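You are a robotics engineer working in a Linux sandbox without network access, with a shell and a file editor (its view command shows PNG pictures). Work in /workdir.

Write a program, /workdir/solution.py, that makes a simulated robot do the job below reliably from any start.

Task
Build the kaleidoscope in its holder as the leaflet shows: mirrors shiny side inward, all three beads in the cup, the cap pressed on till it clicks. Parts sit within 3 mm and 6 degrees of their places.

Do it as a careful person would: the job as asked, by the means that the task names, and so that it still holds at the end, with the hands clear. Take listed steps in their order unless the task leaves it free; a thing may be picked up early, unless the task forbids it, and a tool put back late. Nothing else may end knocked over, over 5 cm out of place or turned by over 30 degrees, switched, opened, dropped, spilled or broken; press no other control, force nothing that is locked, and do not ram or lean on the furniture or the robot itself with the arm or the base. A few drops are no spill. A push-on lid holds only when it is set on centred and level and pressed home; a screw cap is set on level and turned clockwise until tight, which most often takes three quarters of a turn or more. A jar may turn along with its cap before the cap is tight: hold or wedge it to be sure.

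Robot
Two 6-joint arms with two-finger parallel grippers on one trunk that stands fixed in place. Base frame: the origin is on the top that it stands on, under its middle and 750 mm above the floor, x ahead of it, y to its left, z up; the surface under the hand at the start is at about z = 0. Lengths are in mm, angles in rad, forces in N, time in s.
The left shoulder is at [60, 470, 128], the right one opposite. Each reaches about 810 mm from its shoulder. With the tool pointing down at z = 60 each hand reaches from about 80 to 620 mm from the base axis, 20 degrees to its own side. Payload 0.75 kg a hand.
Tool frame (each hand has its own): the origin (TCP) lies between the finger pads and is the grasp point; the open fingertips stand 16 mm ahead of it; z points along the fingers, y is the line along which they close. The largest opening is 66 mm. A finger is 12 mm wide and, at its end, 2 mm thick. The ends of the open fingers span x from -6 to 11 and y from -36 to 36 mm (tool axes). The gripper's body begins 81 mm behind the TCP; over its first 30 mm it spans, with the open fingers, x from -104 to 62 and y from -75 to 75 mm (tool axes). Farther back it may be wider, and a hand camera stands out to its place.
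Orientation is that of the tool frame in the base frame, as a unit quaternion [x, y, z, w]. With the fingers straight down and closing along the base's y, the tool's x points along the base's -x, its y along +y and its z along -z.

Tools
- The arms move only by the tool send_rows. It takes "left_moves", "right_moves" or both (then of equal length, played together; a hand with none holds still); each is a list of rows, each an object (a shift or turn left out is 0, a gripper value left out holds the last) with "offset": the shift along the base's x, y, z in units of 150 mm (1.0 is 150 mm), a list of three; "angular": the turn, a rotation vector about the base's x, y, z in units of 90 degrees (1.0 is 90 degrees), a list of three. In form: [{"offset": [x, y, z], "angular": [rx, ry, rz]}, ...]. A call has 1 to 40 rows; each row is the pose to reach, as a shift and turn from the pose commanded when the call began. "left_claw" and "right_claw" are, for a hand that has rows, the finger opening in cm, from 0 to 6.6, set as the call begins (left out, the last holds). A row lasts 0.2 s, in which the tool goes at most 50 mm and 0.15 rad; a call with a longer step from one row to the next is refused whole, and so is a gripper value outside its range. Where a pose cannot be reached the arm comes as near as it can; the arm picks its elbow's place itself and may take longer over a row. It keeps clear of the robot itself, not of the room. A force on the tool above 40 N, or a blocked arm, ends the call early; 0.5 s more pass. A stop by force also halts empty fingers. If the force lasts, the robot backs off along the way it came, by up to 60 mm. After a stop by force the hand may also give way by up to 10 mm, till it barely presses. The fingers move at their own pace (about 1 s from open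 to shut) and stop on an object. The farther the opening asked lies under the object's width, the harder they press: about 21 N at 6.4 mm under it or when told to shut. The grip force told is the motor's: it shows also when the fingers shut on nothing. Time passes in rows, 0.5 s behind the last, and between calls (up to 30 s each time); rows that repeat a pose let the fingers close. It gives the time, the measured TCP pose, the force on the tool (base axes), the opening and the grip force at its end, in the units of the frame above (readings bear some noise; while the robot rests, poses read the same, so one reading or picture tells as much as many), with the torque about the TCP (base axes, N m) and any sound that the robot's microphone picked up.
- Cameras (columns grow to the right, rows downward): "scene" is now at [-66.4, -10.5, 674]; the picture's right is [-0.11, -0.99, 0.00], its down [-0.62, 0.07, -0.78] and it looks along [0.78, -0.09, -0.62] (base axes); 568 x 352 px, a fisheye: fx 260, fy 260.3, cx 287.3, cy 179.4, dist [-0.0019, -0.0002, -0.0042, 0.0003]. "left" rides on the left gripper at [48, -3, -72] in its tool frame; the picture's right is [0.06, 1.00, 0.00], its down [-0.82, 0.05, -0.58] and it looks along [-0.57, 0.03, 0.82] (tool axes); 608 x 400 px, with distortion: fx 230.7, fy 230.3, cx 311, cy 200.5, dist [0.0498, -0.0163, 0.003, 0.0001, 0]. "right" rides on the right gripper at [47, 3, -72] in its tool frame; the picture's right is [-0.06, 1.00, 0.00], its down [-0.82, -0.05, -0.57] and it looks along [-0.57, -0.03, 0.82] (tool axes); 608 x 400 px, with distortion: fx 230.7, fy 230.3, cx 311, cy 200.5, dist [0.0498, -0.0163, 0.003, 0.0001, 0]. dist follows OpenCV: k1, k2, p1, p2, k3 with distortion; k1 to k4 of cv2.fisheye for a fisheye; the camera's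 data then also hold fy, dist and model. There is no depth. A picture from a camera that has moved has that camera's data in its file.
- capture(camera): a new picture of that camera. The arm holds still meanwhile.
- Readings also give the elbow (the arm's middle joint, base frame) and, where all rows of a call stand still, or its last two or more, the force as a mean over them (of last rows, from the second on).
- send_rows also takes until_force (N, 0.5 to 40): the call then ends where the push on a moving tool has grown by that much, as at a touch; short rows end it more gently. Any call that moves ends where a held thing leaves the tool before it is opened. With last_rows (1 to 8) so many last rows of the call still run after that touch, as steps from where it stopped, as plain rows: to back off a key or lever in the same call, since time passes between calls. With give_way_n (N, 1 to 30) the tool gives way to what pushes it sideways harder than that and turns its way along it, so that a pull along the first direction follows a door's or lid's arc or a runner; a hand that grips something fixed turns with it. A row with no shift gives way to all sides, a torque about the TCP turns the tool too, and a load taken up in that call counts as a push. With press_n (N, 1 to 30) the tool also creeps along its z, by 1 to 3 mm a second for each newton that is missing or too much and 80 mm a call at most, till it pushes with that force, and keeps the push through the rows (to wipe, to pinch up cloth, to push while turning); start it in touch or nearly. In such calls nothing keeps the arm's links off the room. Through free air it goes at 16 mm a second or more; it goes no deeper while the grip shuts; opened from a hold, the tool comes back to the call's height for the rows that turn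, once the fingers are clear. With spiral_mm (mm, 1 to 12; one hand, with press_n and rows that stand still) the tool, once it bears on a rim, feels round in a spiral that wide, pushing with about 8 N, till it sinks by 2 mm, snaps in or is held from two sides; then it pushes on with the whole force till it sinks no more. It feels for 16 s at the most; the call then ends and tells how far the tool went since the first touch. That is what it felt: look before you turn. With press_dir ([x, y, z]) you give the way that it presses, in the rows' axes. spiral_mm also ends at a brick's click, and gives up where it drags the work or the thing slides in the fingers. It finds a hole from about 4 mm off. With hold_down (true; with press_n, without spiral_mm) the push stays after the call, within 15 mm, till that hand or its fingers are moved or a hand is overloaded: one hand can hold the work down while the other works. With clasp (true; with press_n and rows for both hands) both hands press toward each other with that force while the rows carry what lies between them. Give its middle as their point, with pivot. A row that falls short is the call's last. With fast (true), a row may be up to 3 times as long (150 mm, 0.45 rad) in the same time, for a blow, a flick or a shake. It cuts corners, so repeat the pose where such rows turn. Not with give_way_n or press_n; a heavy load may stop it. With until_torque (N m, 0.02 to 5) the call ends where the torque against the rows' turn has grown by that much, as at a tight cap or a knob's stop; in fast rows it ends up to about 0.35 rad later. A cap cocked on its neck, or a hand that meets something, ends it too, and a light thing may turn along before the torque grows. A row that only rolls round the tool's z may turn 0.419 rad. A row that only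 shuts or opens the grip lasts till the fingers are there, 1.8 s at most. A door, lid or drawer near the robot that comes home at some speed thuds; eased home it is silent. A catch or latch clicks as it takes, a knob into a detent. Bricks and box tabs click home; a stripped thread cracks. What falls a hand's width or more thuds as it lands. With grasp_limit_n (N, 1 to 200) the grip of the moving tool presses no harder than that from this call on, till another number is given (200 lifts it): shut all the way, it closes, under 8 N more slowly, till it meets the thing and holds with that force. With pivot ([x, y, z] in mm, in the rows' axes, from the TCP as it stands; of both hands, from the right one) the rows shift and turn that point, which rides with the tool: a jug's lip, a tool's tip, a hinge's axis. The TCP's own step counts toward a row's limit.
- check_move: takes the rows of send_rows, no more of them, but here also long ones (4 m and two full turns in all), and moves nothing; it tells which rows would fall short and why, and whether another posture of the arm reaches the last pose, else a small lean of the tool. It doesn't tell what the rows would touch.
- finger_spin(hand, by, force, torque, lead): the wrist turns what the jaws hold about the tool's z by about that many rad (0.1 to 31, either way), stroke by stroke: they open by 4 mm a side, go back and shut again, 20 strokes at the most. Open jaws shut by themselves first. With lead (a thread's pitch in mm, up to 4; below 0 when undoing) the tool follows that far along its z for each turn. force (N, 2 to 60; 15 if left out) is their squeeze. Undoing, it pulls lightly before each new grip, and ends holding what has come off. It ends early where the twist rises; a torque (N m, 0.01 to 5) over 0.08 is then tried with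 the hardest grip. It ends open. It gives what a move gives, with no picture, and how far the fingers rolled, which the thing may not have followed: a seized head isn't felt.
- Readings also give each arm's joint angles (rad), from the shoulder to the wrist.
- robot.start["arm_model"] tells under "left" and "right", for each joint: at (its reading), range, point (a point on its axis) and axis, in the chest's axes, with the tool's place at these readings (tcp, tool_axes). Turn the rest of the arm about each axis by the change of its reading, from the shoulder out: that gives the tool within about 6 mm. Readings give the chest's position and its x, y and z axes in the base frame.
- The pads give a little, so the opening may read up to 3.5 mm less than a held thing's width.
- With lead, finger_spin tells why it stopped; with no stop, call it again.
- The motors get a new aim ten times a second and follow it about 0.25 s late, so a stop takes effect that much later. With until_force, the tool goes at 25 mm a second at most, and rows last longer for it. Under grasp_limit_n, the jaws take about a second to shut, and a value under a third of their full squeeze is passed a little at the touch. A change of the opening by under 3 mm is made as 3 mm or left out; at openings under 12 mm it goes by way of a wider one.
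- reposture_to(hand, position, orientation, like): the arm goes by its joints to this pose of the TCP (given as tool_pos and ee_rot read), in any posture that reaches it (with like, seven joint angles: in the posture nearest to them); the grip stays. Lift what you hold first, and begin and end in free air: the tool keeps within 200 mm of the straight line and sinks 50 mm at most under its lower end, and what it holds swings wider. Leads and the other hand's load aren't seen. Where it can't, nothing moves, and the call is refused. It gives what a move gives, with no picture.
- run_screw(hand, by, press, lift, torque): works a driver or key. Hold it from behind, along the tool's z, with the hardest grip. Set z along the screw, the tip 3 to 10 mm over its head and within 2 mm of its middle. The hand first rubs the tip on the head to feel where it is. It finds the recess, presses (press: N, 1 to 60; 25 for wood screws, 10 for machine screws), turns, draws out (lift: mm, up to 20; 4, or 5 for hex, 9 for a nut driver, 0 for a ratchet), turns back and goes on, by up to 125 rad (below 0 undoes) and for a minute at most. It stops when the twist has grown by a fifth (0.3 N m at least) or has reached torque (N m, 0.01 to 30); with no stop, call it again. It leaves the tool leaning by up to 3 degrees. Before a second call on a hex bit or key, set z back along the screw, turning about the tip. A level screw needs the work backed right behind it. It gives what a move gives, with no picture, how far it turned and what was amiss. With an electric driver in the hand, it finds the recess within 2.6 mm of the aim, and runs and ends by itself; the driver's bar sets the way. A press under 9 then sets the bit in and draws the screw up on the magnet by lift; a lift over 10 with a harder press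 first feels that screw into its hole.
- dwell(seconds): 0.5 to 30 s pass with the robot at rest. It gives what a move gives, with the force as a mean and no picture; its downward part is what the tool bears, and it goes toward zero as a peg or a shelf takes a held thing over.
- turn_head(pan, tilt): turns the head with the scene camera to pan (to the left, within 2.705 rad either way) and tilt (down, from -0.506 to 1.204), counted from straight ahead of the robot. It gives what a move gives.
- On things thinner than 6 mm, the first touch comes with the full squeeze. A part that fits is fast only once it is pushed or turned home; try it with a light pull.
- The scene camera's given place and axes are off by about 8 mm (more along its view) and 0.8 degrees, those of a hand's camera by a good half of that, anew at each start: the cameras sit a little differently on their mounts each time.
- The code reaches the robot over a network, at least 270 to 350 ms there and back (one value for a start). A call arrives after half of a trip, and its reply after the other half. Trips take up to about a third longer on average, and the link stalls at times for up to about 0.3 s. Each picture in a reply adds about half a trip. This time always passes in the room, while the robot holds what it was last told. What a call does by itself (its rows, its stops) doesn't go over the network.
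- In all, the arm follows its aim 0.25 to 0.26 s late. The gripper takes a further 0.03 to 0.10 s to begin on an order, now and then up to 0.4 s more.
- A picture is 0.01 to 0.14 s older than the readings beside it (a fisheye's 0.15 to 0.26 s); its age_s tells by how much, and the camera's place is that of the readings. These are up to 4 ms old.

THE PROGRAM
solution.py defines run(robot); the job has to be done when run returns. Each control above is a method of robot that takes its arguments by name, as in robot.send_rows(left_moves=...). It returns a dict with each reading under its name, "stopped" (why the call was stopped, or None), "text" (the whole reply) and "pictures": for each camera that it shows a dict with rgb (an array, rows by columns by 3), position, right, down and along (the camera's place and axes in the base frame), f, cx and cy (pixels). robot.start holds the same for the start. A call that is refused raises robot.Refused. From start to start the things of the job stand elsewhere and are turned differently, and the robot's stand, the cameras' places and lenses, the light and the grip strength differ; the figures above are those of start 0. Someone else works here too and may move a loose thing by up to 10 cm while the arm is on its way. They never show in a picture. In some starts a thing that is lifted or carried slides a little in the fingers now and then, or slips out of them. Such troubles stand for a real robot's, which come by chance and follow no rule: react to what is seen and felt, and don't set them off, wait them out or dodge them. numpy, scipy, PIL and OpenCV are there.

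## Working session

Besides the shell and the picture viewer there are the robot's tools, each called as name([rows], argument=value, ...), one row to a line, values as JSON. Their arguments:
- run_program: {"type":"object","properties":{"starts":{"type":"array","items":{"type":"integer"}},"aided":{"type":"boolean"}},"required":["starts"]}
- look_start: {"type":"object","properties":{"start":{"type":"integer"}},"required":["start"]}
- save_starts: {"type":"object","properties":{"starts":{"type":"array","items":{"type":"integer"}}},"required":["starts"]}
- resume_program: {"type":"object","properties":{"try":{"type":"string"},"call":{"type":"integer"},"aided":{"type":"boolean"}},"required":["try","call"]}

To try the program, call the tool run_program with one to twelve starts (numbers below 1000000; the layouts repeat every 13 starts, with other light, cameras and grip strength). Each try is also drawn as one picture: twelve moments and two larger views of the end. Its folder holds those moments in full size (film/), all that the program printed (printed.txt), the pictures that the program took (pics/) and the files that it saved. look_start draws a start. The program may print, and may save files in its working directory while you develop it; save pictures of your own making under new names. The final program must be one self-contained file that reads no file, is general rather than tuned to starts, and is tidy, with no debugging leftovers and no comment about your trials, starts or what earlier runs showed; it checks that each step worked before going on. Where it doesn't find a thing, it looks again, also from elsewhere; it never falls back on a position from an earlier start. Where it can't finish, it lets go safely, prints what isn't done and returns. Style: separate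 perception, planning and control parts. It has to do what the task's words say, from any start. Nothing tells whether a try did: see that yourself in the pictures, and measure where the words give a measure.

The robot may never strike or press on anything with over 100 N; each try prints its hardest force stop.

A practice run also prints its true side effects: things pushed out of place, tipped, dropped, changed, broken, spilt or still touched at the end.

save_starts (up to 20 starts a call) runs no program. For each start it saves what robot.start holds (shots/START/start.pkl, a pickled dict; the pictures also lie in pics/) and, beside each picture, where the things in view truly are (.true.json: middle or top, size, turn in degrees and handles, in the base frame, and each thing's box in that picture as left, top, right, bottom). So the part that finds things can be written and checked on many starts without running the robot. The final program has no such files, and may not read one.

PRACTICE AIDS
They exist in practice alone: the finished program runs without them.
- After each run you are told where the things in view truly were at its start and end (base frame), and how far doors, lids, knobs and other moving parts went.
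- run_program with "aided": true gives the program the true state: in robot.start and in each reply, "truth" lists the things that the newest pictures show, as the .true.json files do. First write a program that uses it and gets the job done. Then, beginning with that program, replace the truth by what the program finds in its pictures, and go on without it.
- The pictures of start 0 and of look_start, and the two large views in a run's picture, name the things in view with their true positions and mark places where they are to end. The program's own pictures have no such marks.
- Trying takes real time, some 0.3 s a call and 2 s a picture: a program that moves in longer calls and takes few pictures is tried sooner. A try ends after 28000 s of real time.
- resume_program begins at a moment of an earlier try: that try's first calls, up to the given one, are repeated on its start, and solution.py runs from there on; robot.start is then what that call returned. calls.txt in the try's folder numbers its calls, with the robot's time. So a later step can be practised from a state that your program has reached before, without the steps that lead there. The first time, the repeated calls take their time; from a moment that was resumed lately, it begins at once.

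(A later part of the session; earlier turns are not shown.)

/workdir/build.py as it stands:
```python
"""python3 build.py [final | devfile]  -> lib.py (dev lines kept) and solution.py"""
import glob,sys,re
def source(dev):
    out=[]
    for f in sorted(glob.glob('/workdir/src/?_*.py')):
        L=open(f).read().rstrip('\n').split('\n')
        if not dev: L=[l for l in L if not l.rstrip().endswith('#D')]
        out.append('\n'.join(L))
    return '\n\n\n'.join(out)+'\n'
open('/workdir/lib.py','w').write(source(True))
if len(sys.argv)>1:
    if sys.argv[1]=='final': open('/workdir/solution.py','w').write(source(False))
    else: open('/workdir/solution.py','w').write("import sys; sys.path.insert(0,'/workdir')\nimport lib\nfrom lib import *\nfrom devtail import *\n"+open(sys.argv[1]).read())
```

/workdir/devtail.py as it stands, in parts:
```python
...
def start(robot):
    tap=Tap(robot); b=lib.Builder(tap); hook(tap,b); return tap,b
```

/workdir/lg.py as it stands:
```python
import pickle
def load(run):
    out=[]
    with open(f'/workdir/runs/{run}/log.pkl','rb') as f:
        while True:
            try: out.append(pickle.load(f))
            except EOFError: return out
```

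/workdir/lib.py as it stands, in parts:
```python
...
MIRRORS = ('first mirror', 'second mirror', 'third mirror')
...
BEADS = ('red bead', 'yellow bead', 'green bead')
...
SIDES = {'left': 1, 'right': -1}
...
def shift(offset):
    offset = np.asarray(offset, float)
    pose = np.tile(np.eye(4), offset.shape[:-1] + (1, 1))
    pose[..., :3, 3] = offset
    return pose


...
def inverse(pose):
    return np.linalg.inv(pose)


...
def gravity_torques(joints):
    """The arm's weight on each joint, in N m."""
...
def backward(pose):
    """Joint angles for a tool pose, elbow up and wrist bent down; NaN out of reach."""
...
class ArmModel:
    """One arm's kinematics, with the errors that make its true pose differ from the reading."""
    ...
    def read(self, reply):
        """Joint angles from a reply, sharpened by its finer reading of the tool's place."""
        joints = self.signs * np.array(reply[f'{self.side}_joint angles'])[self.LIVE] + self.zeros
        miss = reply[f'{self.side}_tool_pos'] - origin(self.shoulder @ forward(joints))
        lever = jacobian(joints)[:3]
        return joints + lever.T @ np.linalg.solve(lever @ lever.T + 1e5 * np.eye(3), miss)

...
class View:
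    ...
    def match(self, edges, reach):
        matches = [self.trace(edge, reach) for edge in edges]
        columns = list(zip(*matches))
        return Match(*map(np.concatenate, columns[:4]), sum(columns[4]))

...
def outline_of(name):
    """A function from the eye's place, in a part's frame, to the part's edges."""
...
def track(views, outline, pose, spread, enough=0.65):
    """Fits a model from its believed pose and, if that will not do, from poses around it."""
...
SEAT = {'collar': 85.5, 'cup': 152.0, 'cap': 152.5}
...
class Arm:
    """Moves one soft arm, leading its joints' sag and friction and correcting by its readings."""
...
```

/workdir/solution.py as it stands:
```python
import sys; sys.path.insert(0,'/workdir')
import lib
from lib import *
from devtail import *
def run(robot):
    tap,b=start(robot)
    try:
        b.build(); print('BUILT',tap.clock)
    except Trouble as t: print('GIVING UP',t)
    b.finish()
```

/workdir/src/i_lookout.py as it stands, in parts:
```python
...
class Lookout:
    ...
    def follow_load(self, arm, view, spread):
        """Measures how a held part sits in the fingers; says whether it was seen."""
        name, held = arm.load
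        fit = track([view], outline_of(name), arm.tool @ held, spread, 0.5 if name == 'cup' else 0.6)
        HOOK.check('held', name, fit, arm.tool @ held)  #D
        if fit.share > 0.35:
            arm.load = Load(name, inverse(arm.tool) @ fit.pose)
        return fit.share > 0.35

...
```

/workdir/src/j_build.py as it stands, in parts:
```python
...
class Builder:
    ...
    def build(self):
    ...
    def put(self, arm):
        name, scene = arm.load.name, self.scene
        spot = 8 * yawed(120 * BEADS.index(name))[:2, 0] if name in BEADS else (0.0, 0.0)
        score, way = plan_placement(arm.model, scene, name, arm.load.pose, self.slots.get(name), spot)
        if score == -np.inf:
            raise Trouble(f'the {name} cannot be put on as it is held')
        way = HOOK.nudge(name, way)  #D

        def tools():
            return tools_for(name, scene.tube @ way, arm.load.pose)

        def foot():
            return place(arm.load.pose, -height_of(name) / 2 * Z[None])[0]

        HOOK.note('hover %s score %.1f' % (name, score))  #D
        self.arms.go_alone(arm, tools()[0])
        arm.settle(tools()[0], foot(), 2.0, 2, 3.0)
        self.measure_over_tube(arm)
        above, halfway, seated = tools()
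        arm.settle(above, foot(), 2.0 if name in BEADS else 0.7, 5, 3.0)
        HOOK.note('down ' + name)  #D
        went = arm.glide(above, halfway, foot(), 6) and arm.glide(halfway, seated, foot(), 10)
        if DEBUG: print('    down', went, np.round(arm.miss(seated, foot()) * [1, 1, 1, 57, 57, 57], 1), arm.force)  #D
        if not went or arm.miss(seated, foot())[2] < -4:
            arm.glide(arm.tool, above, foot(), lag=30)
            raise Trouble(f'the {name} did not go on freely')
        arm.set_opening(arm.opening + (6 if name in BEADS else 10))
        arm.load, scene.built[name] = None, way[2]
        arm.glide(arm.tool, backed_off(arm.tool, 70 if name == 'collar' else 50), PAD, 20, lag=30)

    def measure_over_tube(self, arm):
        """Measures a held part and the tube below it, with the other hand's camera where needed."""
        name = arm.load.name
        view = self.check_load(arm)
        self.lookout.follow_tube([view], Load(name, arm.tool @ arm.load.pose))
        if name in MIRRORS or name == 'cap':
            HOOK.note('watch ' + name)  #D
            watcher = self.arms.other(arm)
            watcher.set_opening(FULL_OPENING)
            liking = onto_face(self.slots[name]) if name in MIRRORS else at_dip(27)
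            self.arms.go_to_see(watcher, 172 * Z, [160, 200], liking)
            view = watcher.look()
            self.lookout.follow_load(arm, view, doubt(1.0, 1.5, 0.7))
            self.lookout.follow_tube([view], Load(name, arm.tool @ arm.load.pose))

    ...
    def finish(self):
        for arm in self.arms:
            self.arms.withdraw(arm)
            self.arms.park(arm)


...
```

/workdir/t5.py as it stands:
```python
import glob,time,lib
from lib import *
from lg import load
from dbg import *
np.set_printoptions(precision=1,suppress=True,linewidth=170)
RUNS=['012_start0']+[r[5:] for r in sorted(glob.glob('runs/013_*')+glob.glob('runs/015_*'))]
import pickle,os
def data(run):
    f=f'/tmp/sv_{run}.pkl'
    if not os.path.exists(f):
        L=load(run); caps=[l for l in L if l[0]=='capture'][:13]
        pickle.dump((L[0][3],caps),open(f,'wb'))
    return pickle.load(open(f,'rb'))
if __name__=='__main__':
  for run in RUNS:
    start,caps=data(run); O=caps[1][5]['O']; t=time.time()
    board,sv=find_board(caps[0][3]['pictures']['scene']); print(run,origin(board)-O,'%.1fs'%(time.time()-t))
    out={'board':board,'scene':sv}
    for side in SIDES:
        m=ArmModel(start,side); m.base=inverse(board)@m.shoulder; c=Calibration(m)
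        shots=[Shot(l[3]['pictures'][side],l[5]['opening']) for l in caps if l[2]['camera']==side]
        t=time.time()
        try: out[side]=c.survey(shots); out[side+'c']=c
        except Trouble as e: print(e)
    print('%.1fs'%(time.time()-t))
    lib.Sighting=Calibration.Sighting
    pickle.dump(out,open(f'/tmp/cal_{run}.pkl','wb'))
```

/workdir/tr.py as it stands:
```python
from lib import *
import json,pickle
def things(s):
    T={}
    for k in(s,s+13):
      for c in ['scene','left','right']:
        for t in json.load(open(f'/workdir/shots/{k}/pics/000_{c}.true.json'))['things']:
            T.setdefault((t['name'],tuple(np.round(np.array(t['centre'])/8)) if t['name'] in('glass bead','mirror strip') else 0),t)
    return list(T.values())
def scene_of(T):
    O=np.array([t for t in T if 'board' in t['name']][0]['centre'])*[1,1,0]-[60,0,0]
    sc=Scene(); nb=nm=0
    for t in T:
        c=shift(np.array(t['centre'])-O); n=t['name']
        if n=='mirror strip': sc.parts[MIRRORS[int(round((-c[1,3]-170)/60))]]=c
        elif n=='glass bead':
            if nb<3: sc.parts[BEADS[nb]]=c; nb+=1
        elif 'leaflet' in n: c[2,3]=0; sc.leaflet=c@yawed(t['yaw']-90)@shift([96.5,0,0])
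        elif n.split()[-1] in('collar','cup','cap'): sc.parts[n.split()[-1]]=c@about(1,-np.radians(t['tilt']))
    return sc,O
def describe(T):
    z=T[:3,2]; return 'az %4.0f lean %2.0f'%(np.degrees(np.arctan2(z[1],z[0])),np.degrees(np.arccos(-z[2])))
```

```bash
cd /workdir; for s in 0 17 20 24; do echo "== $s"; grep -E "Trying|NOT SEAT|STOP|search|note |BUILT|GIVING" runs/016_start$s/printed.txt | cut -c1-170; done
```

```text
== 0
   note first mirror #34 share 0.78 at [ -10.5 -170.1   66.9] tilt 0.9 ERR [ 0.5 -0.1 -0.1] t1
   note second mirror #34 share 0.72 at [ -10.4 -230.5   67.1] tilt 0.8 ERR [ 0.6 -0.5  0.1] t1
   note third mirror #34 share 0.75 at [ -10.6 -290.7   67. ] tilt 0.4 ERR [ 0.4 -0.7 -0. ] t1
   note collar #34 share 0.82 at [  50.4 -121.2   20.2] tilt 0.3 ERR [ 0.4 -0.2  0.2] t0
   note cup #34 share 0.85 at [-90.5  93.4  27.1] tilt 0.2 ERR [-0.5  0.4  0.1] t0
   note cap #34 share 0.96 at [ 16.5 303.4  30.4] tilt 0.4 ERR [-0.5  0.4  0.4] t0
   note red bead #34 share 0.93 at [140.1   7.4  17.7] tilt 0.0 ERR [0.1 0.4 0.7] t0
   note yellow bead #34 share 0.97 at [ 35.5 153.3  17.8] tilt 0.0 ERR [-0.5  0.3  0.8] t0
   note green bead #34 share 0.97 at [130.1  46.3  17.4] tilt 0.0 ERR [0.1 0.3 0.4] t0
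BUILT 781.5
== 17
   note first mirror #37 share 0.66 at [ -11.3 -170.5   67.1] tilt 0.8 ERR [-0.3 -0.5  0.1] t1
   note second mirror #37 share 0.69 at [ -11.3 -230.5   67. ] tilt 0.6 ERR [-0.3 -0.5 -0. ] t1
   note third mirror #37 share 0.74 at [ -10.9 -290.    67.1] tilt 0.8 ERR [0.1 0.  0.1] t1
   note collar #37 share 0.96 at [164.1  48.2  20.1] tilt 0.5 ERR [0.1 0.2 0.1] t0
   note cup #37 share 0.85 at [-130.6  150.1   23.8] tilt 14.2 ERR [-0.6  0.1  1.8] t15
   note cap #37 share 0.95 at [-12.5 232.1  31.2] tilt 0.3 ERR [-0.5  0.1  1.2] t0
   note red bead #37 share 0.99 at [91.1 27.1 17. ] tilt 0.0 ERR [0.1 0.1 0. ] t0
   note yellow bead #37 share 1.00 at [130.6 158.5  18.4] tilt 0.0 ERR [-0.4  0.5  1.4] t0
   note green bead #37 share 0.97 at [ 80.5 320.8  18.8] tilt 0.0 ERR [-0.5  0.8  1.8] t0
Trying again: the first mirror did not go on freely.
Trying again: the cup did not go on freely.
Trying again: the cup did not go on freely.
   note yellow bead #395 share 0.70 at [178.6  95.5  16.3] tilt 0.0 ERR [ 0.6 -0.5  0.3] t105
Trying again: the yellow bead is no longer where it was.
[398 674s] search yellow bead
   note yellow bead #402 share 1.00 at [177.9  96.6  16.9] tilt 0.0 ERR [-0.1  0.6  0.9] t105
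BUILT 934.1
== 20
   note first mirror #34 share 0.75 at [ -10.2 -169.5   66.9] tilt 2.0 ERR [ 0.8  0.5 -0.1] t1
   note second mirror #34 share 0.66 at [ -10.9 -230.4   67.3] tilt 0.9 ERR [ 0.1 -0.4  0.3] t1
   note third mirror #34 share 0.60 at [ -11.6 -290.6   67.3] tilt 0.4 ERR [-0.6 -0.6  0.3] t1
   note collar #34 share 0.46 at [  47.  -259.    19.6] tilt 0.2 ERR [-1.  -1.  -0.4] t0
   note cup #34 share 0.84 at [-43.5 129.   26.5] tilt 0.1 ERR [-0.5 -0.  -0.5] t0
   note cap #34 share 0.76 at [  1.4 308.4  30.5] tilt 0.5 ERR [-0.6  0.4  0.5] t0
   note red bead #34 share 0.98 at [178.6 -62.4  16.9] tilt 0.0 ERR [ 0.6 -0.4 -0.1] t0
   note yellow bead #34 share 0.95 at [138.3 315.8  17.1] tilt 0.0 ERR [0.3 0.8 0.1] t0
   note green bead #34 share 0.96 at [ 33.1 184.3  17.3] tilt 0.0 ERR [0.1 0.3 0.3] t0
   note green bead #370 share 0.67 at [ 26.8 111.3  16.4] tilt 0.0 ERR [-0.2  1.3  0.4] t104
Trying again: the green bead is no longer where it was.
[373 656s] search green bead
   note green bead #378 share 1.00 at [ 27.3 111.2  16.8] tilt 0.0 ERR [0.3 1.2 0.8] t104
BUILT 860.8
== 24
   note first mirror #37 share 0.75 at [ -10.7 -171.6   67.1] tilt 0.9 ERR [ 0.3 -1.6  0.1] t1
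   note second mirror #37 share 0.76 at [ -10.3 -230.9   67.2] tilt 0.9 ERR [ 0.7 -0.9  0.2] t1
   note third mirror #37 share 0.75 at [ -10.6 -291.    67.2] tilt 0.3 ERR [ 0.4 -1.   0.2] t1
   note collar #37 share 0.87 at [  59.4 -105.4   20.2] tilt 0.3 ERR [ 0.4 -0.4  0.2] t0
   note cup #37 share 0.82 at [-78.1 -13.2  27. ] tilt 0.1 ERR [-0.1 -0.2 -0. ] t0
   note cap #37 share 0.79 at [-126.7  238.3   27.8] tilt 12.7 ERR [0.3 0.3 1.8] t13
   note red bead #37 share 0.99 at [131.2 322.4  17.8] tilt 0.0 ERR [0.2 0.4 0.8] t0
   note yellow bead #37 share 0.94 at [ 31.2 157.4  18.3] tilt 0.0 ERR [0.2 0.4 1.3] t0
   note green bead #37 share 0.92 at [114.2   0.9  16.9] tilt 0.0 ERR [  83.2 -156.1   -0.1] t0
   note cup #251 share 0.74 at [-57.1  53.4  26.3] tilt 0.1 ERR [ -4.1 -12.6  -0.7] t0
Trying again: the cup is no longer where it was.
   note cup #256 share 0.85 at [-49.8  75.4  27. ] tilt 0.2 ERR [ 0.2 -0.6 -0. ] t0
Trying again: the cup is no longer where it was.
BUILT 823.8
```

```bash
cd /workdir; ls runs/016_start24; sed -n '/mount collar/,$p' runs/016_start24/printed.txt | cut -c1-170
```

```text
calls.txt
film
film.png
log.pkl
pics
printed.txt
solution.py
[197 370s] mount collar
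[197 370s] take collar right score 6.7 az 40 lean 28
   confirm collar #201 share 1.00 at [  59.5 -104.8   19.9] tilt 0.2 ERR [ 0.5  0.2 -0.1] t0
    settle 3 [ 0.2  0.7  0.3  0.3 -0.2 -0.2]
   confirm collar #209 share 0.90 at [  59.5 -104.7   19.9] tilt 0.2 ERR [ 0.5  0.3 -0.1] t0
    settle 3 [ 1.3 -0.1  0.8  0.8 -0.5 -0.1]
    width 57.8
   held collar #224 share 0.89 at [  57.  -104.8   55.8] tilt 1.7 moved [-0.1  0.3  0.4 -1.4  0.1  0. ] ERR [ 0.   0.2 -0.2] t0
[224 410s] hover collar score 3.4
    settle 0 [ 0.5  0.7 -0.9  0.1  0.1 -0. ]
   held collar #226 share 0.89 at [ -0.7  -2.3 166.8] tilt 0.6 moved [ 0.4  0.1 -0.4 -0.   0.5  0. ] ERR [ 0.3 -0.3 -0.2] t2
   tube tube #226 share 0.79 at [-0.  -0.5 75.3] tilt 0.2 moved [ 0.2  0.  -0.  -0.3  0.  -0. ] ERR [-1.   0.5  0.3] t0
    settle 2 [-0.2  0.6 -0.   0.2 -0.   0.4]
[228 417s] down collar
    down True [ 0.   0.7  1.9 -0.4  0.  -0. ] [-0.6 -1.9  5.8]
[245 442s] inspect
   tube tube #247 share 0.94 at [-0.9 -0.5 75.2] tilt 0.7 moved [-0.3 -0.  -0.1 -0.  -0.4  0. ] ERR [0.1 0.5 0.2] t0
   seat collar #247 share 0.51 at [-0.6 -1.1 86. ] tilt 0.5 moved [ 0.4 -0.6  0.3 -0.4  0.3  0. ] ERR [ 0.4 -0.1 -0. ] t0
[247 444s] mount cup
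[247 444s] take cup right score 6.4 az 56 lean 28
   note cup #251 share 0.74 at [-57.1  53.4  26.3] tilt 0.1 ERR [ -4.1 -12.6  -0.7] t0
Trying again: the cup is no longer where it was.
[251 452s] mount cup
[251 452s] take cup left score 6.4 az -80 lean 36
   note cup #256 share 0.85 at [-49.8  75.4  27. ] tilt 0.2 ERR [ 0.2 -0.6 -0. ] t0
Trying again: the cup is no longer where it was.
[256 463s] mount cup
[256 463s] take cup left score 6.5 az -72 lean 32
   confirm cup #260 share 0.85 at [-49.7  75.7  26.8] tilt 0.2 ERR [ 0.3 -0.3 -0.2] t0
    settle 0 [ 0.2 -0.1  0.5 -0.1  0.2 -0.1]
   confirm cup #265 share 0.84 at [-50.   76.   26.8] tilt 0.1 ERR [ 0.   0.  -0.2] t0
    settle 2 [-0.8  0.2 -0.2 -0.3 -0.1 -0.3]
    width 48.0
   held cup #279 share 0.66 at [-49.4  75.5  68.6] tilt 0.5 moved [-0.7 -1.4  1.2 -0.4 -0.1  0. ] ERR [-0.4 -0.5  0.6] t0
[279 494s] hover cup score 3.4
    settle 0 [-1.5 -1.2  1.2 -0.   0.1 -0.3]
   held cup #281 share 0.52 at [ -2.7   3.6 171.5] tilt 1.5 moved [-1.2  3.1 -0.3 -0.9 -0.4  0. ] ERR [ 0.3 -0.4  0.5] t1
    settle 1 [-0.1  0.1 -1.4 -0.   0.1  0.2]
[282 500s] down cup
    down True [-0.2 -0.9 -1.3 -0.1  0.3 -0.2] [ 18.6 -20.5   4.8]
[291 513s] inspect
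   seat cup #293 share 0.82 at [ -1.1  -0.8 152.3] tilt 0.3 moved [ 0.8 -0.2  0.1 -0.2  0.4  0. ] ERR [-0.1 -0.8  0.3] t0
[293 515s] mount red bead
[293 515s] take red bead left score 6.5 az 8 lean 32
   confirm red bead #297 share 1.00 at [132.2 323.2  17.8] tilt 0.0 ERR [1.2 1.2 0.8] t0
    settle 1 [-0.5  0.4 -0.7 -0.1  0.3  0.6]
   confirm red bead #303 share 1.00 at [131.9 323.1  17.6] tilt 0.0 ERR [0.9 1.1 0.6] t0
    settle 0 [ 0.1 -0.5 -0.7 -0.1 -0.2  0.3]
    width 14.0
   held red bead #315 share 0.70 at [133.3 324.8  56.6] tilt 0.3 moved [ 1.7 -0.3 -0.1 -0.   0.   0. ] ERR [ 2.3  0.8 -0.4] t2
[315 547s] hover red bead score 3.3
    settle 0 [-0.  -0.7 -1.8  0.2  0.  -0.1]
   held red bead #317 share 0.80 at [  5.6  -1.  193.4] tilt 0.7 moved [ 1.  -0.6 -0.3  0.   0.   0. ] ERR [ 0.6 -1.   0.4] t2
    settle 0 [ 0.1  0.4 -1.5  0.2  0.  -0.1]
[317 552s] down red bead
    down True [-0.7 -0.2  0.8 -0.2  0.5  0.1] [ 17.8 -19.9   5. ]
[325 564s] inspect
   seat red bead #327 share 1.00 at [  4.7   1.9 150.8] tilt 0.3 ERR [-0.3  0.9 -0.2] t0
[327 570s] mount yellow bead
[327 570s] take yellow bead left score 6.5 az -8 lean 32
   confirm yellow bead #331 share 0.96 at [ 30.5 157.5  18.2] tilt 0.0 ERR [-0.5  0.5  1.2] t0
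    settle 0 [ 0.3  0.2  0.9 -0.3 -0.2 -0.3]
   confirm yellow bead #336 share 1.00 at [ 30.3 157.8  18.1] tilt 0.0 ERR [-0.7  0.8  1.1] t0
    settle 3 [-1.   0.1 -0.7 -0.8 -0.3 -0.5]
    width 14.0
   held yellow bead #351 share 0.75 at [ 31.4 156.4  56.1] tilt 0.1 moved [ 1.4 -0.5 -0.6 -0.   0.  -0. ] ERR [0.4 0.4 0.1] t0
[351 606s] hover yellow bead score 3.4
    settle 0 [-0.2  0.3 -1.9  0.2 -0.   0.1]
   held yellow bead #353 share 0.75 at [ -6.5   5.1 193.1] tilt 0.7 moved [ 0.7 -0.8 -0.6 -0.   0.   0. ] ERR [-0.5 -0.9  0.1] t0
    settle 0 [ 0.2  1.3 -1.4  0.2 -0.   0.1]
[353 611s] down yellow bead
    down True [ 0.1  0.4 -0.4 -0.1  0.2 -0.2] [ 17.3 -17.2   5. ]
[361 623s] inspect
   seat yellow bead #364 share 0.80 at [-12.9   7.3 151.1] tilt 0.3 ERR [-0.9  1.3  0.1] t45
[364 631s] mount green bead
[364 631s] take green bead right score 5.2 az 80 lean 48
   confirm green bead #369 share 0.88 at [113.8   2.1  16.9] tilt 0.0 ERR [-0.2  1.1 -0.1] t0
    settle 3 [-0.3 -0.1  0.9  0.3  0.3  0. ]
   confirm green bead #377 share 0.96 at [113.8   3.2  16.8] tilt 0.0 ERR [-0.2  2.2 -0.2] t0
    settle 1 [ 0.1 -0.8 -0.1 -0.   0.3 -0.1]
    width 13.8
   held green bead #390 share 0.60 at [115.2   5.3  58.2] tilt 0.8 moved [ 0.2  1.   0.  -0.  -0.  -0. ] ERR [ 0.2  3.3 -0.8] t2
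[390 672s] hover green bead score 3.4
    settle 0 [-0.9 -0.2 -2.3  0.1  0.2 -0.1]
   held green bead #392 share 0.65 at [ -0.2  -8.9 192.4] tilt 7.3 moved [ 1.6  5.2 -1.7 -1.6  7.3  0. ] ERR [ 8.8 -1.9 -0.6] t1
    settle 1 [ 0.5  0.2  0.8 -0.  -0.1  0.4]
[393 680s] down green bead
    down True [ 0.5 -0.5  1.3  0.3  0.3 -0.3] [ 9.3 18.   4.6]
[401 692s] inspect
   seat green bead #404 share 1.00 at [ -4.  -13.5 151.1] tilt 0.3 ERR [-0.  -0.5  1.1] t104
[404 702s] mount cap
[404 702s] take cap left score 6.2 az -86 lean 35
   confirm cap #410 share 1.00 at [-127.3  238.8   26.5] tilt 12.2 ERR [-0.3  0.8  0.5] t12
    settle 0 [-0.2  0.   0.2  0.  -0.   0.3]
   confirm cap #415 share 0.93 at [-127.3  238.2   26. ] tilt 12.1 ERR [-0.3  0.2  0. ] t12
    settle 3 [ 1.6  0.1 -0.6 -0.4  0.4  0. ]
    width 56.0
   held cap #430 share 0.93 at [-128.7  238.4   66.3] tilt 11.9 moved [-1.2 -0.1  1.  -0.1  0.2 -0. ] ERR [ 0.3 -0.6 -0.7] t12
[430 746s] hover cap score 3.4
    settle 1 [ 0.1  0.6  0.  -0.1 -0.  -0.1]
   held cap #433 share 0.89 at [ -3.2  -0.5 203.7] tilt 0.8 moved [ 0.   0.9 -0.6 -0.2 -0.  -0. ] ERR [-0.2 -0.5  0.7] t1
[433 752s] watch cap
   held cap #437 share 0.51 at [ -2.5  -0.5 203.8] tilt 1.0 moved [ 0.5 -0.4  0.1  0.4 -0.4 -0. ] ERR [0.5 0.5 0.8] t1
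    settle 0 [ 0.  -0.3  0.5 -0.6  0.2 -0.1]
[437 761s] down cap
    down True [-0.9 -0.3 -0.9  0.   0.3 -0.4] [ 13.6 -13.5   3.5]
[450 780s] inspect
   seat cap #453 share 0.98 at [ -1.6  -0.1 153.4] tilt 0.9 moved [ 0.2  0.5  0.7 -0.7  0.1  0. ] ERR [-0.6 -0.1  0.4] t0
[453 788s] press
    settle 2 [-0.3 -0.8  0.9  0.1  0.2  0.1]
    settle 2 [-0.4 -0.9 -2.  -0.2  0.6 -0.1]
    press 4 0.0 [3.  3.4 3. ] set()
    press 7 0.1 [2.7 2.5 6.4] set()
    press 10 0.4 [ 1.3 -0.2  7.6] set()
    press 13 0.5 [-7.2 -9.1  5.6] {'snap'}
[472 822s] inspect
   seat cap #474 share 0.97 at [ -0.3  -0.7 151.6] tilt 0.8 moved [ 1.5 -0.2 -1.1  0.1 -0.1 -0. ] ERR [-0.3  0.3 -0.4] t0
BUILT 823.8
```

```bash
cd /workdir; for s in 0 17 20 24; do echo "== $s"; grep -B1 -A1 -E "down (first|second|third|collar|cup|cap)" runs/016_start$s/printed.txt | grep -v '^--' | paste - - - | sed -E 's/ +/ /g' | cut -c1-190; done; sed -n '/mount cup/,/mount red/p' runs/016_start17/printed.txt | cut -c1-150
```

```text
== 0
 settle 5 [-1.1 1. 1. 0.1 -0.1 0.3]	[64 134s] down second mirror	 down True [ 1.4 -1. -1. -0.4 -0.1 0.1] [0.2 1.1 4.8]
 settle 3 [-0.5 -0.3 -1.6 -0. 0.1 0.4]	[113 215s] down first mirror	 down True [ 0.6 -0.6 -0.6 -0.5 -0.2 -0.2] [10.9 15.5 1.4]
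 settle 3 [-0.2 0.2 0.3 -0.4 -0.6 -0.2]	[170 314s] down third mirror	 down True [ 1. 1.1 2.8 0.3 -0.2 0.2] [-7.7 -4.5 1.2]
 settle 5 [ 0.6 1.1 3.3 0.4 -0.7 -0.2]	[224 400s] down collar	 down True [ 0.2 0.4 -0.6 0.1 0.1 0.2] [2.4 1.9 3.6]
 settle 0 [ 0.1 0.1 -1.3 0.3 -0.3 0. ]	[270 469s] down cup	 down True [-0.2 -0.7 -3.3 0.4 0.2 -0.3] [ 13.1 -10.9 1.7]
 settle 5 [-0.3 -1.5 0.7 0.2 -0.2 0.1]	[423 720s] down cap	 down True [-0.5 -0.2 -0.3 0.5 -0.3 0.2] [ 10.5 -11.1 3.4]
== 17
 settle 5 [-0.5 0.6 -0.7 -0. 0.3 0.2]	[72 158s] down second mirror	 down True [-0.1 -0.7 -2.3 -0.3 0. -0.1] [1.4 3.3 3.8]
 settle 5 [2.2 0.3 1.4 0.8 0.1 0.3]	[129 248s] down first mirror	 down False [ -3.2 -0.3 -71.5 -1.2 1.8 0.6] [ -7.7 -11.5 5.9]
 settle 5 [-0.4 -0.4 0.4 0.3 -0. 0.2]	[156 289s] down first mirror	 down True [-0.1 1. 2.6 -0.2 -0.4 -0.1] [12.8 18.5 3. ]
 settle 2 [-0.3 0.5 0.8 -0.2 0.2 -0.3]	[209 382s] down third mirror	 down True [ 0.5 -0.9 -1.3 -0.3 0.3 0. ] [12.9 9.7 0.2]
 settle 5 [ 0.5 -1.1 3.2 -0.5 -0.4 0.3]	[266 474s] down collar	 down True [-0.3 1.4 -2.2 0.1 0.4 -0.2] [ 4.5 -2.5 5.7]
 settle 0 [-0.5 -0.2 0.2 -0.3 -0.1 0. ]	[312 544s] down cup	 down True [ 0.1 0.1 -5.6 -0. 0.7 0. ] [ 4.3 -3.4 1.5]
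 settle 0 [ 0.4 -0.5 0.1 -0.2 -0.2 0.5]	[324 559s] down cup	 down True [-2.7 0.1 -6.2 0.6 0.6 -0.3] [ 15.3 -12.8 6.6]
 settle 5 [-0. -0.8 -0.1 0.1 0.1 -0.2]	[339 579s] down cup	 down True [ 0.9 0.7 0.1 -0.4 0. -0.4] [ 16.2 -13.7 4.7]
 settle 5 [ 1. -1.4 1.1 0. -0.2 0.2]	[518 873s] down cap	 down True [-0.1 -0.3 0. 0.2 -0.5 0. ] [ 10.3 -11.2 3.9]
== 20
 settle 2 [ 0. -0.3 0.4 -0.3 0.6 -0.4]	[59 131s] down third mirror	 down True [-0. 0.5 -0.5 -0.4 -0.5 -0.2] [0.5 0.4 4.6]
 settle 3 [-0.5 0.3 0.1 0. -0.5 0.3]	[113 220s] down first mirror	 down True [-0.8 0.9 -1.1 0.5 -0.1 0.1] [0.7 2.9 3.7]
 settle 5 [ 2.1 1.6 3.6 0.4 -0.7 0.2]	[168 314s] down second mirror	 down True [ 0.3 0. 0.1 -0.4 0.3 0. ] [15. 9. 0.5]
 settle 4 [ 0.2 0.3 -2.3 -0.4 0.3 0.1]	[222 400s] down collar	 down True [ 0.3 -0.7 -0.8 0.1 -0.2 -0.1] [2.8 2.2 4.4]
 settle 2 [-0. 0.5 -0.4 -0.4 0. -0.2]	[268 473s] down cup	 down True [ 0.6 -0.6 -0.4 -0.4 0.3 -0.2] [ 15.3 -18.6 2.4]
 settle 5 [-0.3 -0.8 1.3 -0.2 -0.1 0.3]	[453 792s] down cap	 down True [-0.7 0.2 -1.3 -0.1 -0.5 0.4] [ 2. -3.5 4.4]
== 24
 settle 5 [ 0.2 0.7 0.7 0.7 -0.8 0.2]	[68 155s] down second mirror	 down True [-0.4 -0.6 0.1 0.1 0.1 0.2] [2.4 1.5 4.3]
 settle 5 [-1.6 -1.6 1.6 0.4 0.9 -0.2]	[121 243s] down first mirror	 down True [-1.2 1. -0.4 -0. 0.1 -0. ] [7.5 8.8 2.6]
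 settle 1 [-0.2 -0.4 -0.1 -0.6 0.1 -0.2]	[173 331s] down third mirror	 down True [-0.2 -0.6 -0.2 -0. 0.1 -0.3] [1.3 0.4 3.6]
 settle 2 [-0.2 0.6 -0. 0.2 -0. 0.4]	[228 417s] down collar	 down True [ 0. 0.7 1.9 -0.4 0. -0. ] [-0.6 -1.9 5.8]
 settle 1 [-0.1 0.1 -1.4 -0. 0.1 0.2]	[282 500s] down cup	 down True [-0.2 -0.9 -1.3 -0.1 0.3 -0.2] [ 18.6 -20.5 4.8]
 settle 0 [ 0. -0.3 0.5 -0.6 0.2 -0.1]	[437 761s] down cap	 down True [-0.9 -0.3 -0.9 0. 0.3 -0.4] [ 13.6 -13.5 3.5]
[285 504s] mount cup
[285 504s] take cup left score 6.2 az -88 lean 29
   confirm cup #289 share 0.89 at [-131.3  150.2   22.7] tilt 14.3 ERR [-1.3  0.2  0.7] t14
    settle 0 [ 0.1 -0.5 -0.1 -0.  -0.1 -0.2]
   confirm cup #294 share 0.85 at [-131.7  150.4   22.2] tilt 14.2 ERR [-1.7  0.4  0.2] t14
    settle 3 [ 0.2 -0.5  1.7  0.5  0.  -0.1]
    width 47.6
   held cup #309 share 0.82 at [-133.7  151.2   61.6] tilt 13.8 moved [-1.2  0.   0.1 -0.5  0.5 -0. ] ERR [-1.7  0.2  0.6] t14
[309 538s] hover cup score 3.4
    settle 1 [-0.6  0.2 -0.  -0.3 -0.1  0. ]
   held cup #312 share 0.62 at [  2.2   0.  172.5] tilt 0.8 moved [ 0.   0.5 -0.2  0.   0.1 -0. ] ERR [-0.8 -1.   0.5] t1
    settle 0 [-0.5 -0.2  0.2 -0.3 -0.1  0. ]
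[312 544s] down cup
    down True [ 0.1  0.1 -5.6 -0.   0.7  0. ] [ 4.3 -3.4  1.5]
Trying again: the cup did not go on freely.
[320 555s] mount cup
[320 555s] hover cup score 3.4
    settle 2 [ 0.6 -0.2  0.  -0.2 -0.2  0.5]
   held cup #324 share 0.63 at [  1.4   0.3 172.6] tilt 0.8 moved [ 0.2  0.3 -0.1 -0.   0.  -0. ] ERR [-0.6 -0.7  0.6] t1
    settle 0 [ 0.4 -0.5  0.1 -0.2 -0.2  0.5]
[324 559s] down cup
    down True [-2.7  0.1 -6.2  0.6  0.6 -0.3] [ 15.3 -12.8   6.6]
Trying again: the cup did not go on freely.
[332 571s] mount cup
[332 571s] hover cup score 3.4
    settle 0 [ 0.9  0.7 -1.6  0.1 -0.   0.2]
   held cup #334 share 0.62 at [  0.8  -0.9 174.3] tilt 0.6 moved [-0.2  0.   0.   0.  -0.1 -0. ] ERR [-0.2 -0.9  0.3] t1
    settle 5 [-0.  -0.8 -0.1  0.1  0.1 -0.2]
[339 579s] down cup
    down True [ 0.9  0.7  0.1 -0.4  0.  -0.4] [ 16.2 -13.7   4.7]
[348 593s] inspect
   seat cup #350 share 0.73 at [  1.7  -0.6 152.4] tilt 0.4 moved [ 0.2 -0.5  0.2 -0.4 -0.6  0. ] ERR [ 0.7 -0.6  0.4] t0
[350 596s] mount red bead
```

```bash
cd /workdir; cat rp.py; cat t11.py t12.py | head -60; python3 - <<'E'
from lg import load
L=load('016_start20')
print(len(L))
for l in L[160:170]:
    print(l[0],l[1],{k:(v if k not in('left_moves','right_moves') else len(v)) for k,v in l[2].items()},l[4])
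print(L[165][3]['text'])
E
```

```text
import sys,pickle,lib
from lib import *
from lg import load
from dbg import *
np.set_printoptions(precision=1,suppress=True,linewidth=170)
def replay(run,side,upto=99,show=True):
    L=load(run); start=L[0][3]; caps=[l for l in L if l[0]=='capture' and l[2]['camera']==side][:upto]
    m=ArmModel(start,side); O=caps[0][5]['O']; m.base=shift(-O)@m.shoulder; c=Calibration(m); ims=[]
    for l in caps:
        pic=l[3]['pictures'][side]; q=m.read_picture(pic); before=m.camera(q); mb=m.mount()
        v=c.look(pic,l[5]['opening'] if l[4] in('park','survey') else None)
        print(l[1],l[4],v.support,'innov',to_twist(inverse(before)@v.pose)*[1,1,1,57,57,57],'mount',m.errors[m.MOUNT]*[1,1,1,57,57,57],'grey',v.grey)
        if show: ims.append(label(draw(v,landmarks(v.eye())),f'{l[1]} {l[4]} {v.support}'))
    print(m.errors/m.SPREAD)
    return ims
if __name__=='__main__':
    mont(replay(sys.argv[1],sys.argv[2],int(sys.argv[3]))[:12],3,'v/a.png')
from t5 import *
lib.Sighting=Calibration.Sighting
V={v[0]:v for v in pickle.load(open('/tmp/views_012_start0.pkl','rb'))}
ims=[]
for n in (57,171,186):
    v=V[n][3]; print(v.eye()); px=v.project(np.array([[0,0,190.]]))[0]
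    im=cv2.getRectSubPix(v.rgb,(200,200),tuple(px)); ims.append(cv2.resize(im.clip(0,255).astype(np.uint8)[...,::-1],None,fx=3,fy=3,interpolation=cv2.INTER_CUBIC))
mont(ims,3,'v/a.png')
from t5 import *
import tr,glob
for s in range(13):
    T=tr.things(s); print(s,[(t['name'].split()[-1],t['yaw']) for t in T if t['name'].split()[-1] in('board','tube','strip')])
PARK=np.array([0.25,-0.15,-0.05,0,1.6,0])
for s in range(26):
    st=pickle.load(open(f'shots/{s}/start.pkl','rb')); sc,O=tr.scene_of(tr.things(s%13)); out=[]
    for side in SIDES:
        m=ArmModel(st,side); m.base=shift(-O)@m.shoulder; q=m.read(st); p=PARK*[-SIDES[side],1,1,1,1,1]
        Q=np.linspace(q,p,40); c=Space(m,sc.obstacles(),66).clearance(Q,18)*18
        out.append('%s %s c0 %.0f min %.0f'%(side,st[side+'_tool_pos'],c[0],c.min()))
    print(s,O,out)
print(origin(m.tool(p))+O)
492
send_rows 160 {'left_moves': 1, 'grasp_limit_n': 200.0, 'left_claw': 6.6} watch second mirror
send_rows 161 {'left_moves': 2} watch second mirror
send_rows 162 {'left_moves': 19} watch second mirror
capture 163 {'camera': 'left'} watch second mirror
send_rows 164 {'right_moves': 2} watch second mirror
send_rows 165 {'right_moves': 2} watch second mirror
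send_rows 166 {'right_moves': 2} watch second mirror
send_rows 167 {'right_moves': 2} watch second mirror
send_rows 168 {'right_moves': 2} watch second mirror
send_rows 169 {'right_moves': 2} down second mirror
clock: 309.8
left_tool_pos: [416.2, -61.4, 218.2]
left_ee_rot: [-0.222, 0.869, -0.224, 0.381]
left_ft_force: [-4.3, 12.2, -2.4]
left_wrist_torque: [0.12, 0.11, 0.01]
left_grip_width: 66.0
left_finger_force: 0.0
left_joint angles: [1.175, 0.648, 0.0, 0.894, -0.78, 1.072, 1.873]
left_elbow: [148.1, 259.0, 331.1]
right_tool_pos: [481.6, -77.2, 279.4]
right_ee_rot: [-0.658, 0.662, 0.27, 0.237]
right_ft_force: [-15.8, -9.2, -8.8]
right_wrist_torque: [-0.03, -0.02, -0.17]
right_grip_width: 1.2
right_finger_force: 30.6
right_joint angles: [0.543, 0.572, 0.0, 0.728, 0.641, 1.47, -0.967]
right_elbow: [242.0, -360.0, 348.2]
right joints allow a turn about the tool's z of: [4.014, -2.094]
chest position: [-0.0, 0.0, 128.1]
chest axes: [[1.0, 0.0, 0.0], [0.0, 1.0, 0.0], [0.0, 0.0, 1.0]]
head pan, tilt: [0.002, 0.901]
```

```bash
cd /workdir; cat > steps.py <<'E'
import sys,numpy as np
from lib import *
from lg import load
np.set_printoptions(precision=1,suppress=True,linewidth=200)
def series(run):
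    L=load(run); start=L[0][3]; out={s:[] for s in SIDES}
    M={s:ArmModel(start,s) for s in SIDES}; aim={s:None for s in SIDES}; q={s:M[s].read(start) for s in SIDES}
    for m,n,kw,r,tag,ex in L[1:]:
        if m=='reposture_to':
            s=kw['hand']; P=shift(kw['position']); P[:3,:3]=Rotation.from_quat(kw['orientation']).as_matrix()
            aim[s]=inverse(M[s].shoulder)@P; q[s]=M[s].read(r)
        if m=='send_rows':
            for s in SIDES:
                if s+'_moves' in kw:
                    q1=M[s].read(r)
                    if aim[s] is not None:
                        row=kw[s+'_moves'][-1]; P=aim[s].copy(); P[:3,3]+=np.array(row['offset'])*150
                        P[:3,:3]=Rotation.from_rotvec(np.array(row['angular'])*np.pi/2).as_matrix()@P[:3,:3]
                        out[s].append(dict(n=n,tag=tag,rows=len(kw[s+'_moves']),a0=backward(aim[s]),a1=backward(P),q0=q[s],q1=q1,grip=s+'_claw' in kw))
                        aim[s]=P
                    q[s]=q1
    return out
if __name__=='__main__':
    S=series(sys.argv[1]); a,b=int(sys.argv[3]),int(sys.argv[4])
    for e in S[sys.argv[2]]:
        if a<=e['n']<=b:
            lag=(e['a1']+Arm.SAG*gravity_torques(e['q1'])-e['q1'])
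            print(e['n'],e['rows'],'told',(e['a1']-e['a0'])*1000,'went',(e['q1']-e['q0'])*1000,'lag',lag*1000)
E
python3 steps.py 016_start20 right 150 175; python3 steps.py 016_start0 right 218 230;  python3 steps.py 016_start17 left 510 520
```

```text
150 1 told [0. 0. 0. 0. 0. 0.] went [-0.   2.1  0.6  0.1  0.4  0. ] lag [ 0.9 10.   6.3  0.   0.   1.9]
151 2 told [0. 0. 0. 0. 0. 0.] went [0. 0. 0. 0. 0. 0.] lag [ 0.9 10.   6.3  0.   0.   1.9]
152 3 told [  0.  -30.3 -34.7  -0.   31.8 -25.4] went [ -0.   -6.8 -21.   -0.   25.9 -18. ] lag [  0.9 -13.5  -7.3   0.1   5.9  -5.5]
153 3 told [  0.  -10.5 -18.8  -5.7  22.7 -12.1] went [ -0.1  -8.7 -21.   -0.   24.8 -15. ] lag [  1.  -15.3  -5.   -5.6   3.9  -2.5]
154 3 told [ -0.   -9.  -19.8  -7.2  22.8 -12.7] went [  0.3 -10.2 -19.8 -11.1  25.5 -14. ] lag [  0.7 -14.2  -5.   -1.7   1.3  -1.3]
155 3 told [  0.   -5.2 -23.3  -0.   22.5 -14.5] went [ -0.2  -2.  -27.1  -2.9  24.7 -14. ] lag [  0.9 -17.4  -1.    1.2  -0.9  -1.7]
157 28 told [  -88.3    18.1  -483.3   842.3  -469.4 -2632.5] went [  -88.7   -12.6  -468.6   836.   -473.2 -2629. ] lag [  1.3  14.4 -13.9  -0.4   8.3  -5.2]
158 7 told [  28.4  101.1  -38.7  293.4  138.  -513.7] went [  26.3  106.7  -51.8  286.   146.8 -509. ] lag [  3.4  10.1  -1.2   4.4  -1.7 -10. ]
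164 2 told [ 0.   5.  -4.5  0.   0.  -5.5] went [ 1.4  3.6 -5.3  1.9  1.8  0. ] lag [  2.   11.5  -0.3   2.4  -3.6 -15.4]
165 2 told [-7.5  2.1 -0.   0.   0.  -4.5] went [  0.1   4.1  -1.5  -0.2   2.  -11. ] lag [-5.7  9.6  1.1  2.6 -5.6 -9. ]
166 2 told [-4.   0.  -3.6 -0.  -0.  18.9] went [ -3.6   0.4  -0.8   1.4 -10.9   2. ] lag [-6.1  9.2 -1.7  1.2  5.3  8. ]
167 2 told [ -0.8 -31.2  31.5   0.    0.   -0. ] went [ -1.5 -14.   34.9  -0.1  -2.1   0. ] lag [-5.4 -8.2 -5.1  1.3  7.3  8. ]
168 2 told [  0.   -5.7  -0.   -0.  -13.2   0. ] went [-0.5 -0.2  0.5  1.7 -2.9  2. ] lag [ -4.8 -13.6  -5.6  -0.4  -3.    6. ]
169 2 told [ -0.   -0.    9.2   0.  -13.2 -20.4] went [ -0.7  -0.4  -0.2   0.4 -10.9 -11. ] lag [ -4.1 -13.3   3.8  -0.8  -5.2  -3.4]
170 3 told [  6.  -14.8  55.3   0.  -33.2 -19.4] went [  0.3 -12.5  52.5  -0.1 -39.7 -21. ] lag [  1.7 -15.7   6.7  -0.7   1.3  -1.8]
171 3 told [  3.8  -8.   32.5   0.  -13.9 -10.1] went [  4.8 -12.3  29.3  -1.9  -8.5  -9. ] lag [  0.6 -11.4   9.8   1.2  -4.1  -2.9]
172 3 told [  0.8  -0.   29.    0.  -24.2 -10.5] went [  0.   -0.3  32.7   2.1 -30.1 -12. ] lag [  1.4 -11.2   6.2  -0.9   1.8  -1.4]
173 2 told [ 0.7 -0.  16.4  0.  -8.3 -8.6] went [-0.2 -0.1  9.1  1.9  0.1 -3. ] lag [  2.4 -11.1  13.5  -2.9  -6.7  -7. ]
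174 3 told [  1.6  -7.9  40.5  -0.  -32.6 -19.7] went [  1.7  -0.   28.9  -4.1 -28.1 -14. ] lag [  2.2 -18.9  25.2   1.2 -11.3 -12.7]
175 2 told [  2.9  -8.9  31.6  -0.  -21.1 -11.8] went [  2.7  -5.9  33.6  -0.  -20.9 -16. ] lag [  2.5 -22.   23.2   1.2 -11.5  -8.5]
218 2 told [2.1 1.8 0.  0.  8.7 0. ] went [ 3.2  1.9 -4.4 -0.2  9.7 -2. ] lag [ 3.8 14.6 -5.5  4.1  4.  -3.4]
220 2 told [-13.    2.4   0.   34.5   3.6  -6.7] went [-3.7  5.4 -2.4 32.1  7.4 -5. ] lag [-5.4 11.6 -3.1  6.2  0.2 -5.1]
221 2 told [-4.9 -0.  -9.5 -0.  -0.   0. ] went [ -4.8  -0.  -12.1   3.    4.9  -4. ] lag [-5.5 11.6 -0.5  3.1 -4.7 -1.1]
222 2 told [-1.2  3.8  0.   0.   9.1 -0. ] went [-2.5  0.6 -0.5  0.2  2.2  0. ] lag [-4.1 14.8 -0.   3.   2.2 -1.1]
223 2 told [-0.   3.5  0.   6.7  3.1 -0. ] went [-0.8  2.1 -0.1  5.8 -0.1 -1. ] lag [-3.3 16.2  0.1  3.9  5.4 -0.1]
224 2 told [ 0.   1.5  0.   0.   3.4 -0. ] went [-0.   4.   3.5 -0.   7.   0. ] lag [-3.3 13.7 -3.4  3.9  1.7 -0.1]
225 2 told [ 0.   9.6 -6.6  0.   0.   0. ] went [ 0.1  6.6 -2.1  0.  -3.   0. ] lag [-3.4 16.8 -7.9  3.9  4.6 -0.1]
226 2 told [0.  7.1 0.  0.  0.  0. ] went [-0.8 12.  -6.7  4.8  7.7 -2. ] lag [-2.5 12.  -1.2 -1.  -3.2  1.9]
227 3 told [  3.8 -49.2  83.8  -0.1 -82.6 -13. ] went [ -0.3 -27.9  75.1   3.4 -84.9 -16. ] lag [ 1.5 -9.5  7.6 -4.4 -0.7  4.9]
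228 3 told [  1.5   0.   19.8  -0.  -10.7  -0. ] went [  0.4  -3.7  24.6  -0.4 -17.6   0. ] lag [ 2.6 -5.9  2.7 -4.   6.2  4.9]
229 3 told [  2.    0.   21.9  -0.  -20.6   0. ] went [  0.4  -1.3  23.    0.1 -19.3   0. ] lag [ 4.2 -4.6  1.5 -4.1  4.8  4.9]
230 3 told [  2.3   0.   20.9  -0.  -24.9   0. ] went [  0.6   0.2   7.    0.1 -14.1   0. ] lag [ 6.  -4.8 15.4 -4.2 -6.   4.9]
514 2 told [-0.   3.2 -0.  -4.   0.   0. ] went [ -1.1   6.4  -8.1  -5.  -10.8   2. ] lag [-2.9  5.9 12.6 -5.2 -3.7  6.6]
515 2 told [ 9.3  1.4  0.  -9.7 16.8  5.6] went [ 0.2 -0.1 13.6 -9.  13.6  3. ] lag [ 6.2  7.4 -0.9 -5.8 -0.7  9.1]
516 2 told [  4.5 -46.4  37.1   0.  -45.1   3.6] went [  7.2 -27.4  35.4  -6.9 -49.9  11. ] lag [  3.6 -11.9   0.9   1.2   4.3   1.7]
517 2 told [-0.  -4.9 18.3 -0.   0.1 -0. ] went [ 0.1 -2.5 13.7  0.  -0.1  0. ] lag [  3.5 -14.3   5.5   1.2   4.4   1.7]
518 2 told [ 0.  -2.5  4.7 -0.   0.   0. ] went [ 0.  -3.1  7.3  0.   5.3  0. ] lag [  3.5 -13.7   2.9   1.1  -1.    1.7]
519 2 told [ -0.   -0.   14.3   0.  -25.8  -0. ] went [  0.2  -2.2   9.5   2.  -24.4   0. ] lag [  3.3 -11.5   7.7  -0.9  -2.3   1.7]
520 3 told [ 0.  -0.  25.4 -9.5 -9.1  4.8] went [  0.1  -1.1  33.6  -4.9 -17.8   0. ] lag [  3.2 -10.4  -0.5  -5.5   6.3   6.5]
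```

```bash
cd /workdir; python3 - <<'E'
import re
def sub(f,a,b):
    s=open(f).read(); assert s.count(a)==1,(f,a,s.count(a)); open(f,'w').write(s.replace(a,b))
sub('src/i_lookout.py',"""        fit = track([view], outline_of(name), arm.tool @ held, spread, 0.5 if name == 'cup' else 0.6)
""","""        enough = 0.0 if name in BEADS else 0.5 if name == 'cup' else 0.6
        fit = track([view], outline_of(name), arm.tool @ held, spread, enough)
""")
sub('src/j_build.py',"if name in MIRRORS or name == 'cap':","if name in MIRRORS or name in ('cup', 'cap'):")
sub('src/j_build.py',"2.0 if name in BEADS else 0.7, 5, 3.0)","2.0 if name in BEADS else 0.8, 10, 3.0)")
E
cat > dev4.py <<'E'
def run(robot):
    import traceback
    out=sys.stdout; sys.stdout=open('dev.txt','w',buffering=1)
    tap,b=start(robot)
    try:
        try:
            b.build(); print('BUILT',tap.clock)
        except Trouble as t: print('GIVING UP',t)
        b.finish()
    except Exception: print('CRASH',traceback.format_exc())
    sys.stdout.close(); sys.stdout=out
    L=[l.strip()[:110] for l in open('dev.txt') if re.match('Trying|NOT SEAT|STOP|BUILT|GIVING|CRASH|Looking',l)]
    print('\n'.join(L[-12:]))
E
python3 build.py dev4.py; head -5 solution.py
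```

```text
import sys; sys.path.insert(0,'/workdir')
import lib
from lib import *
from devtail import *
def run(robot):
```

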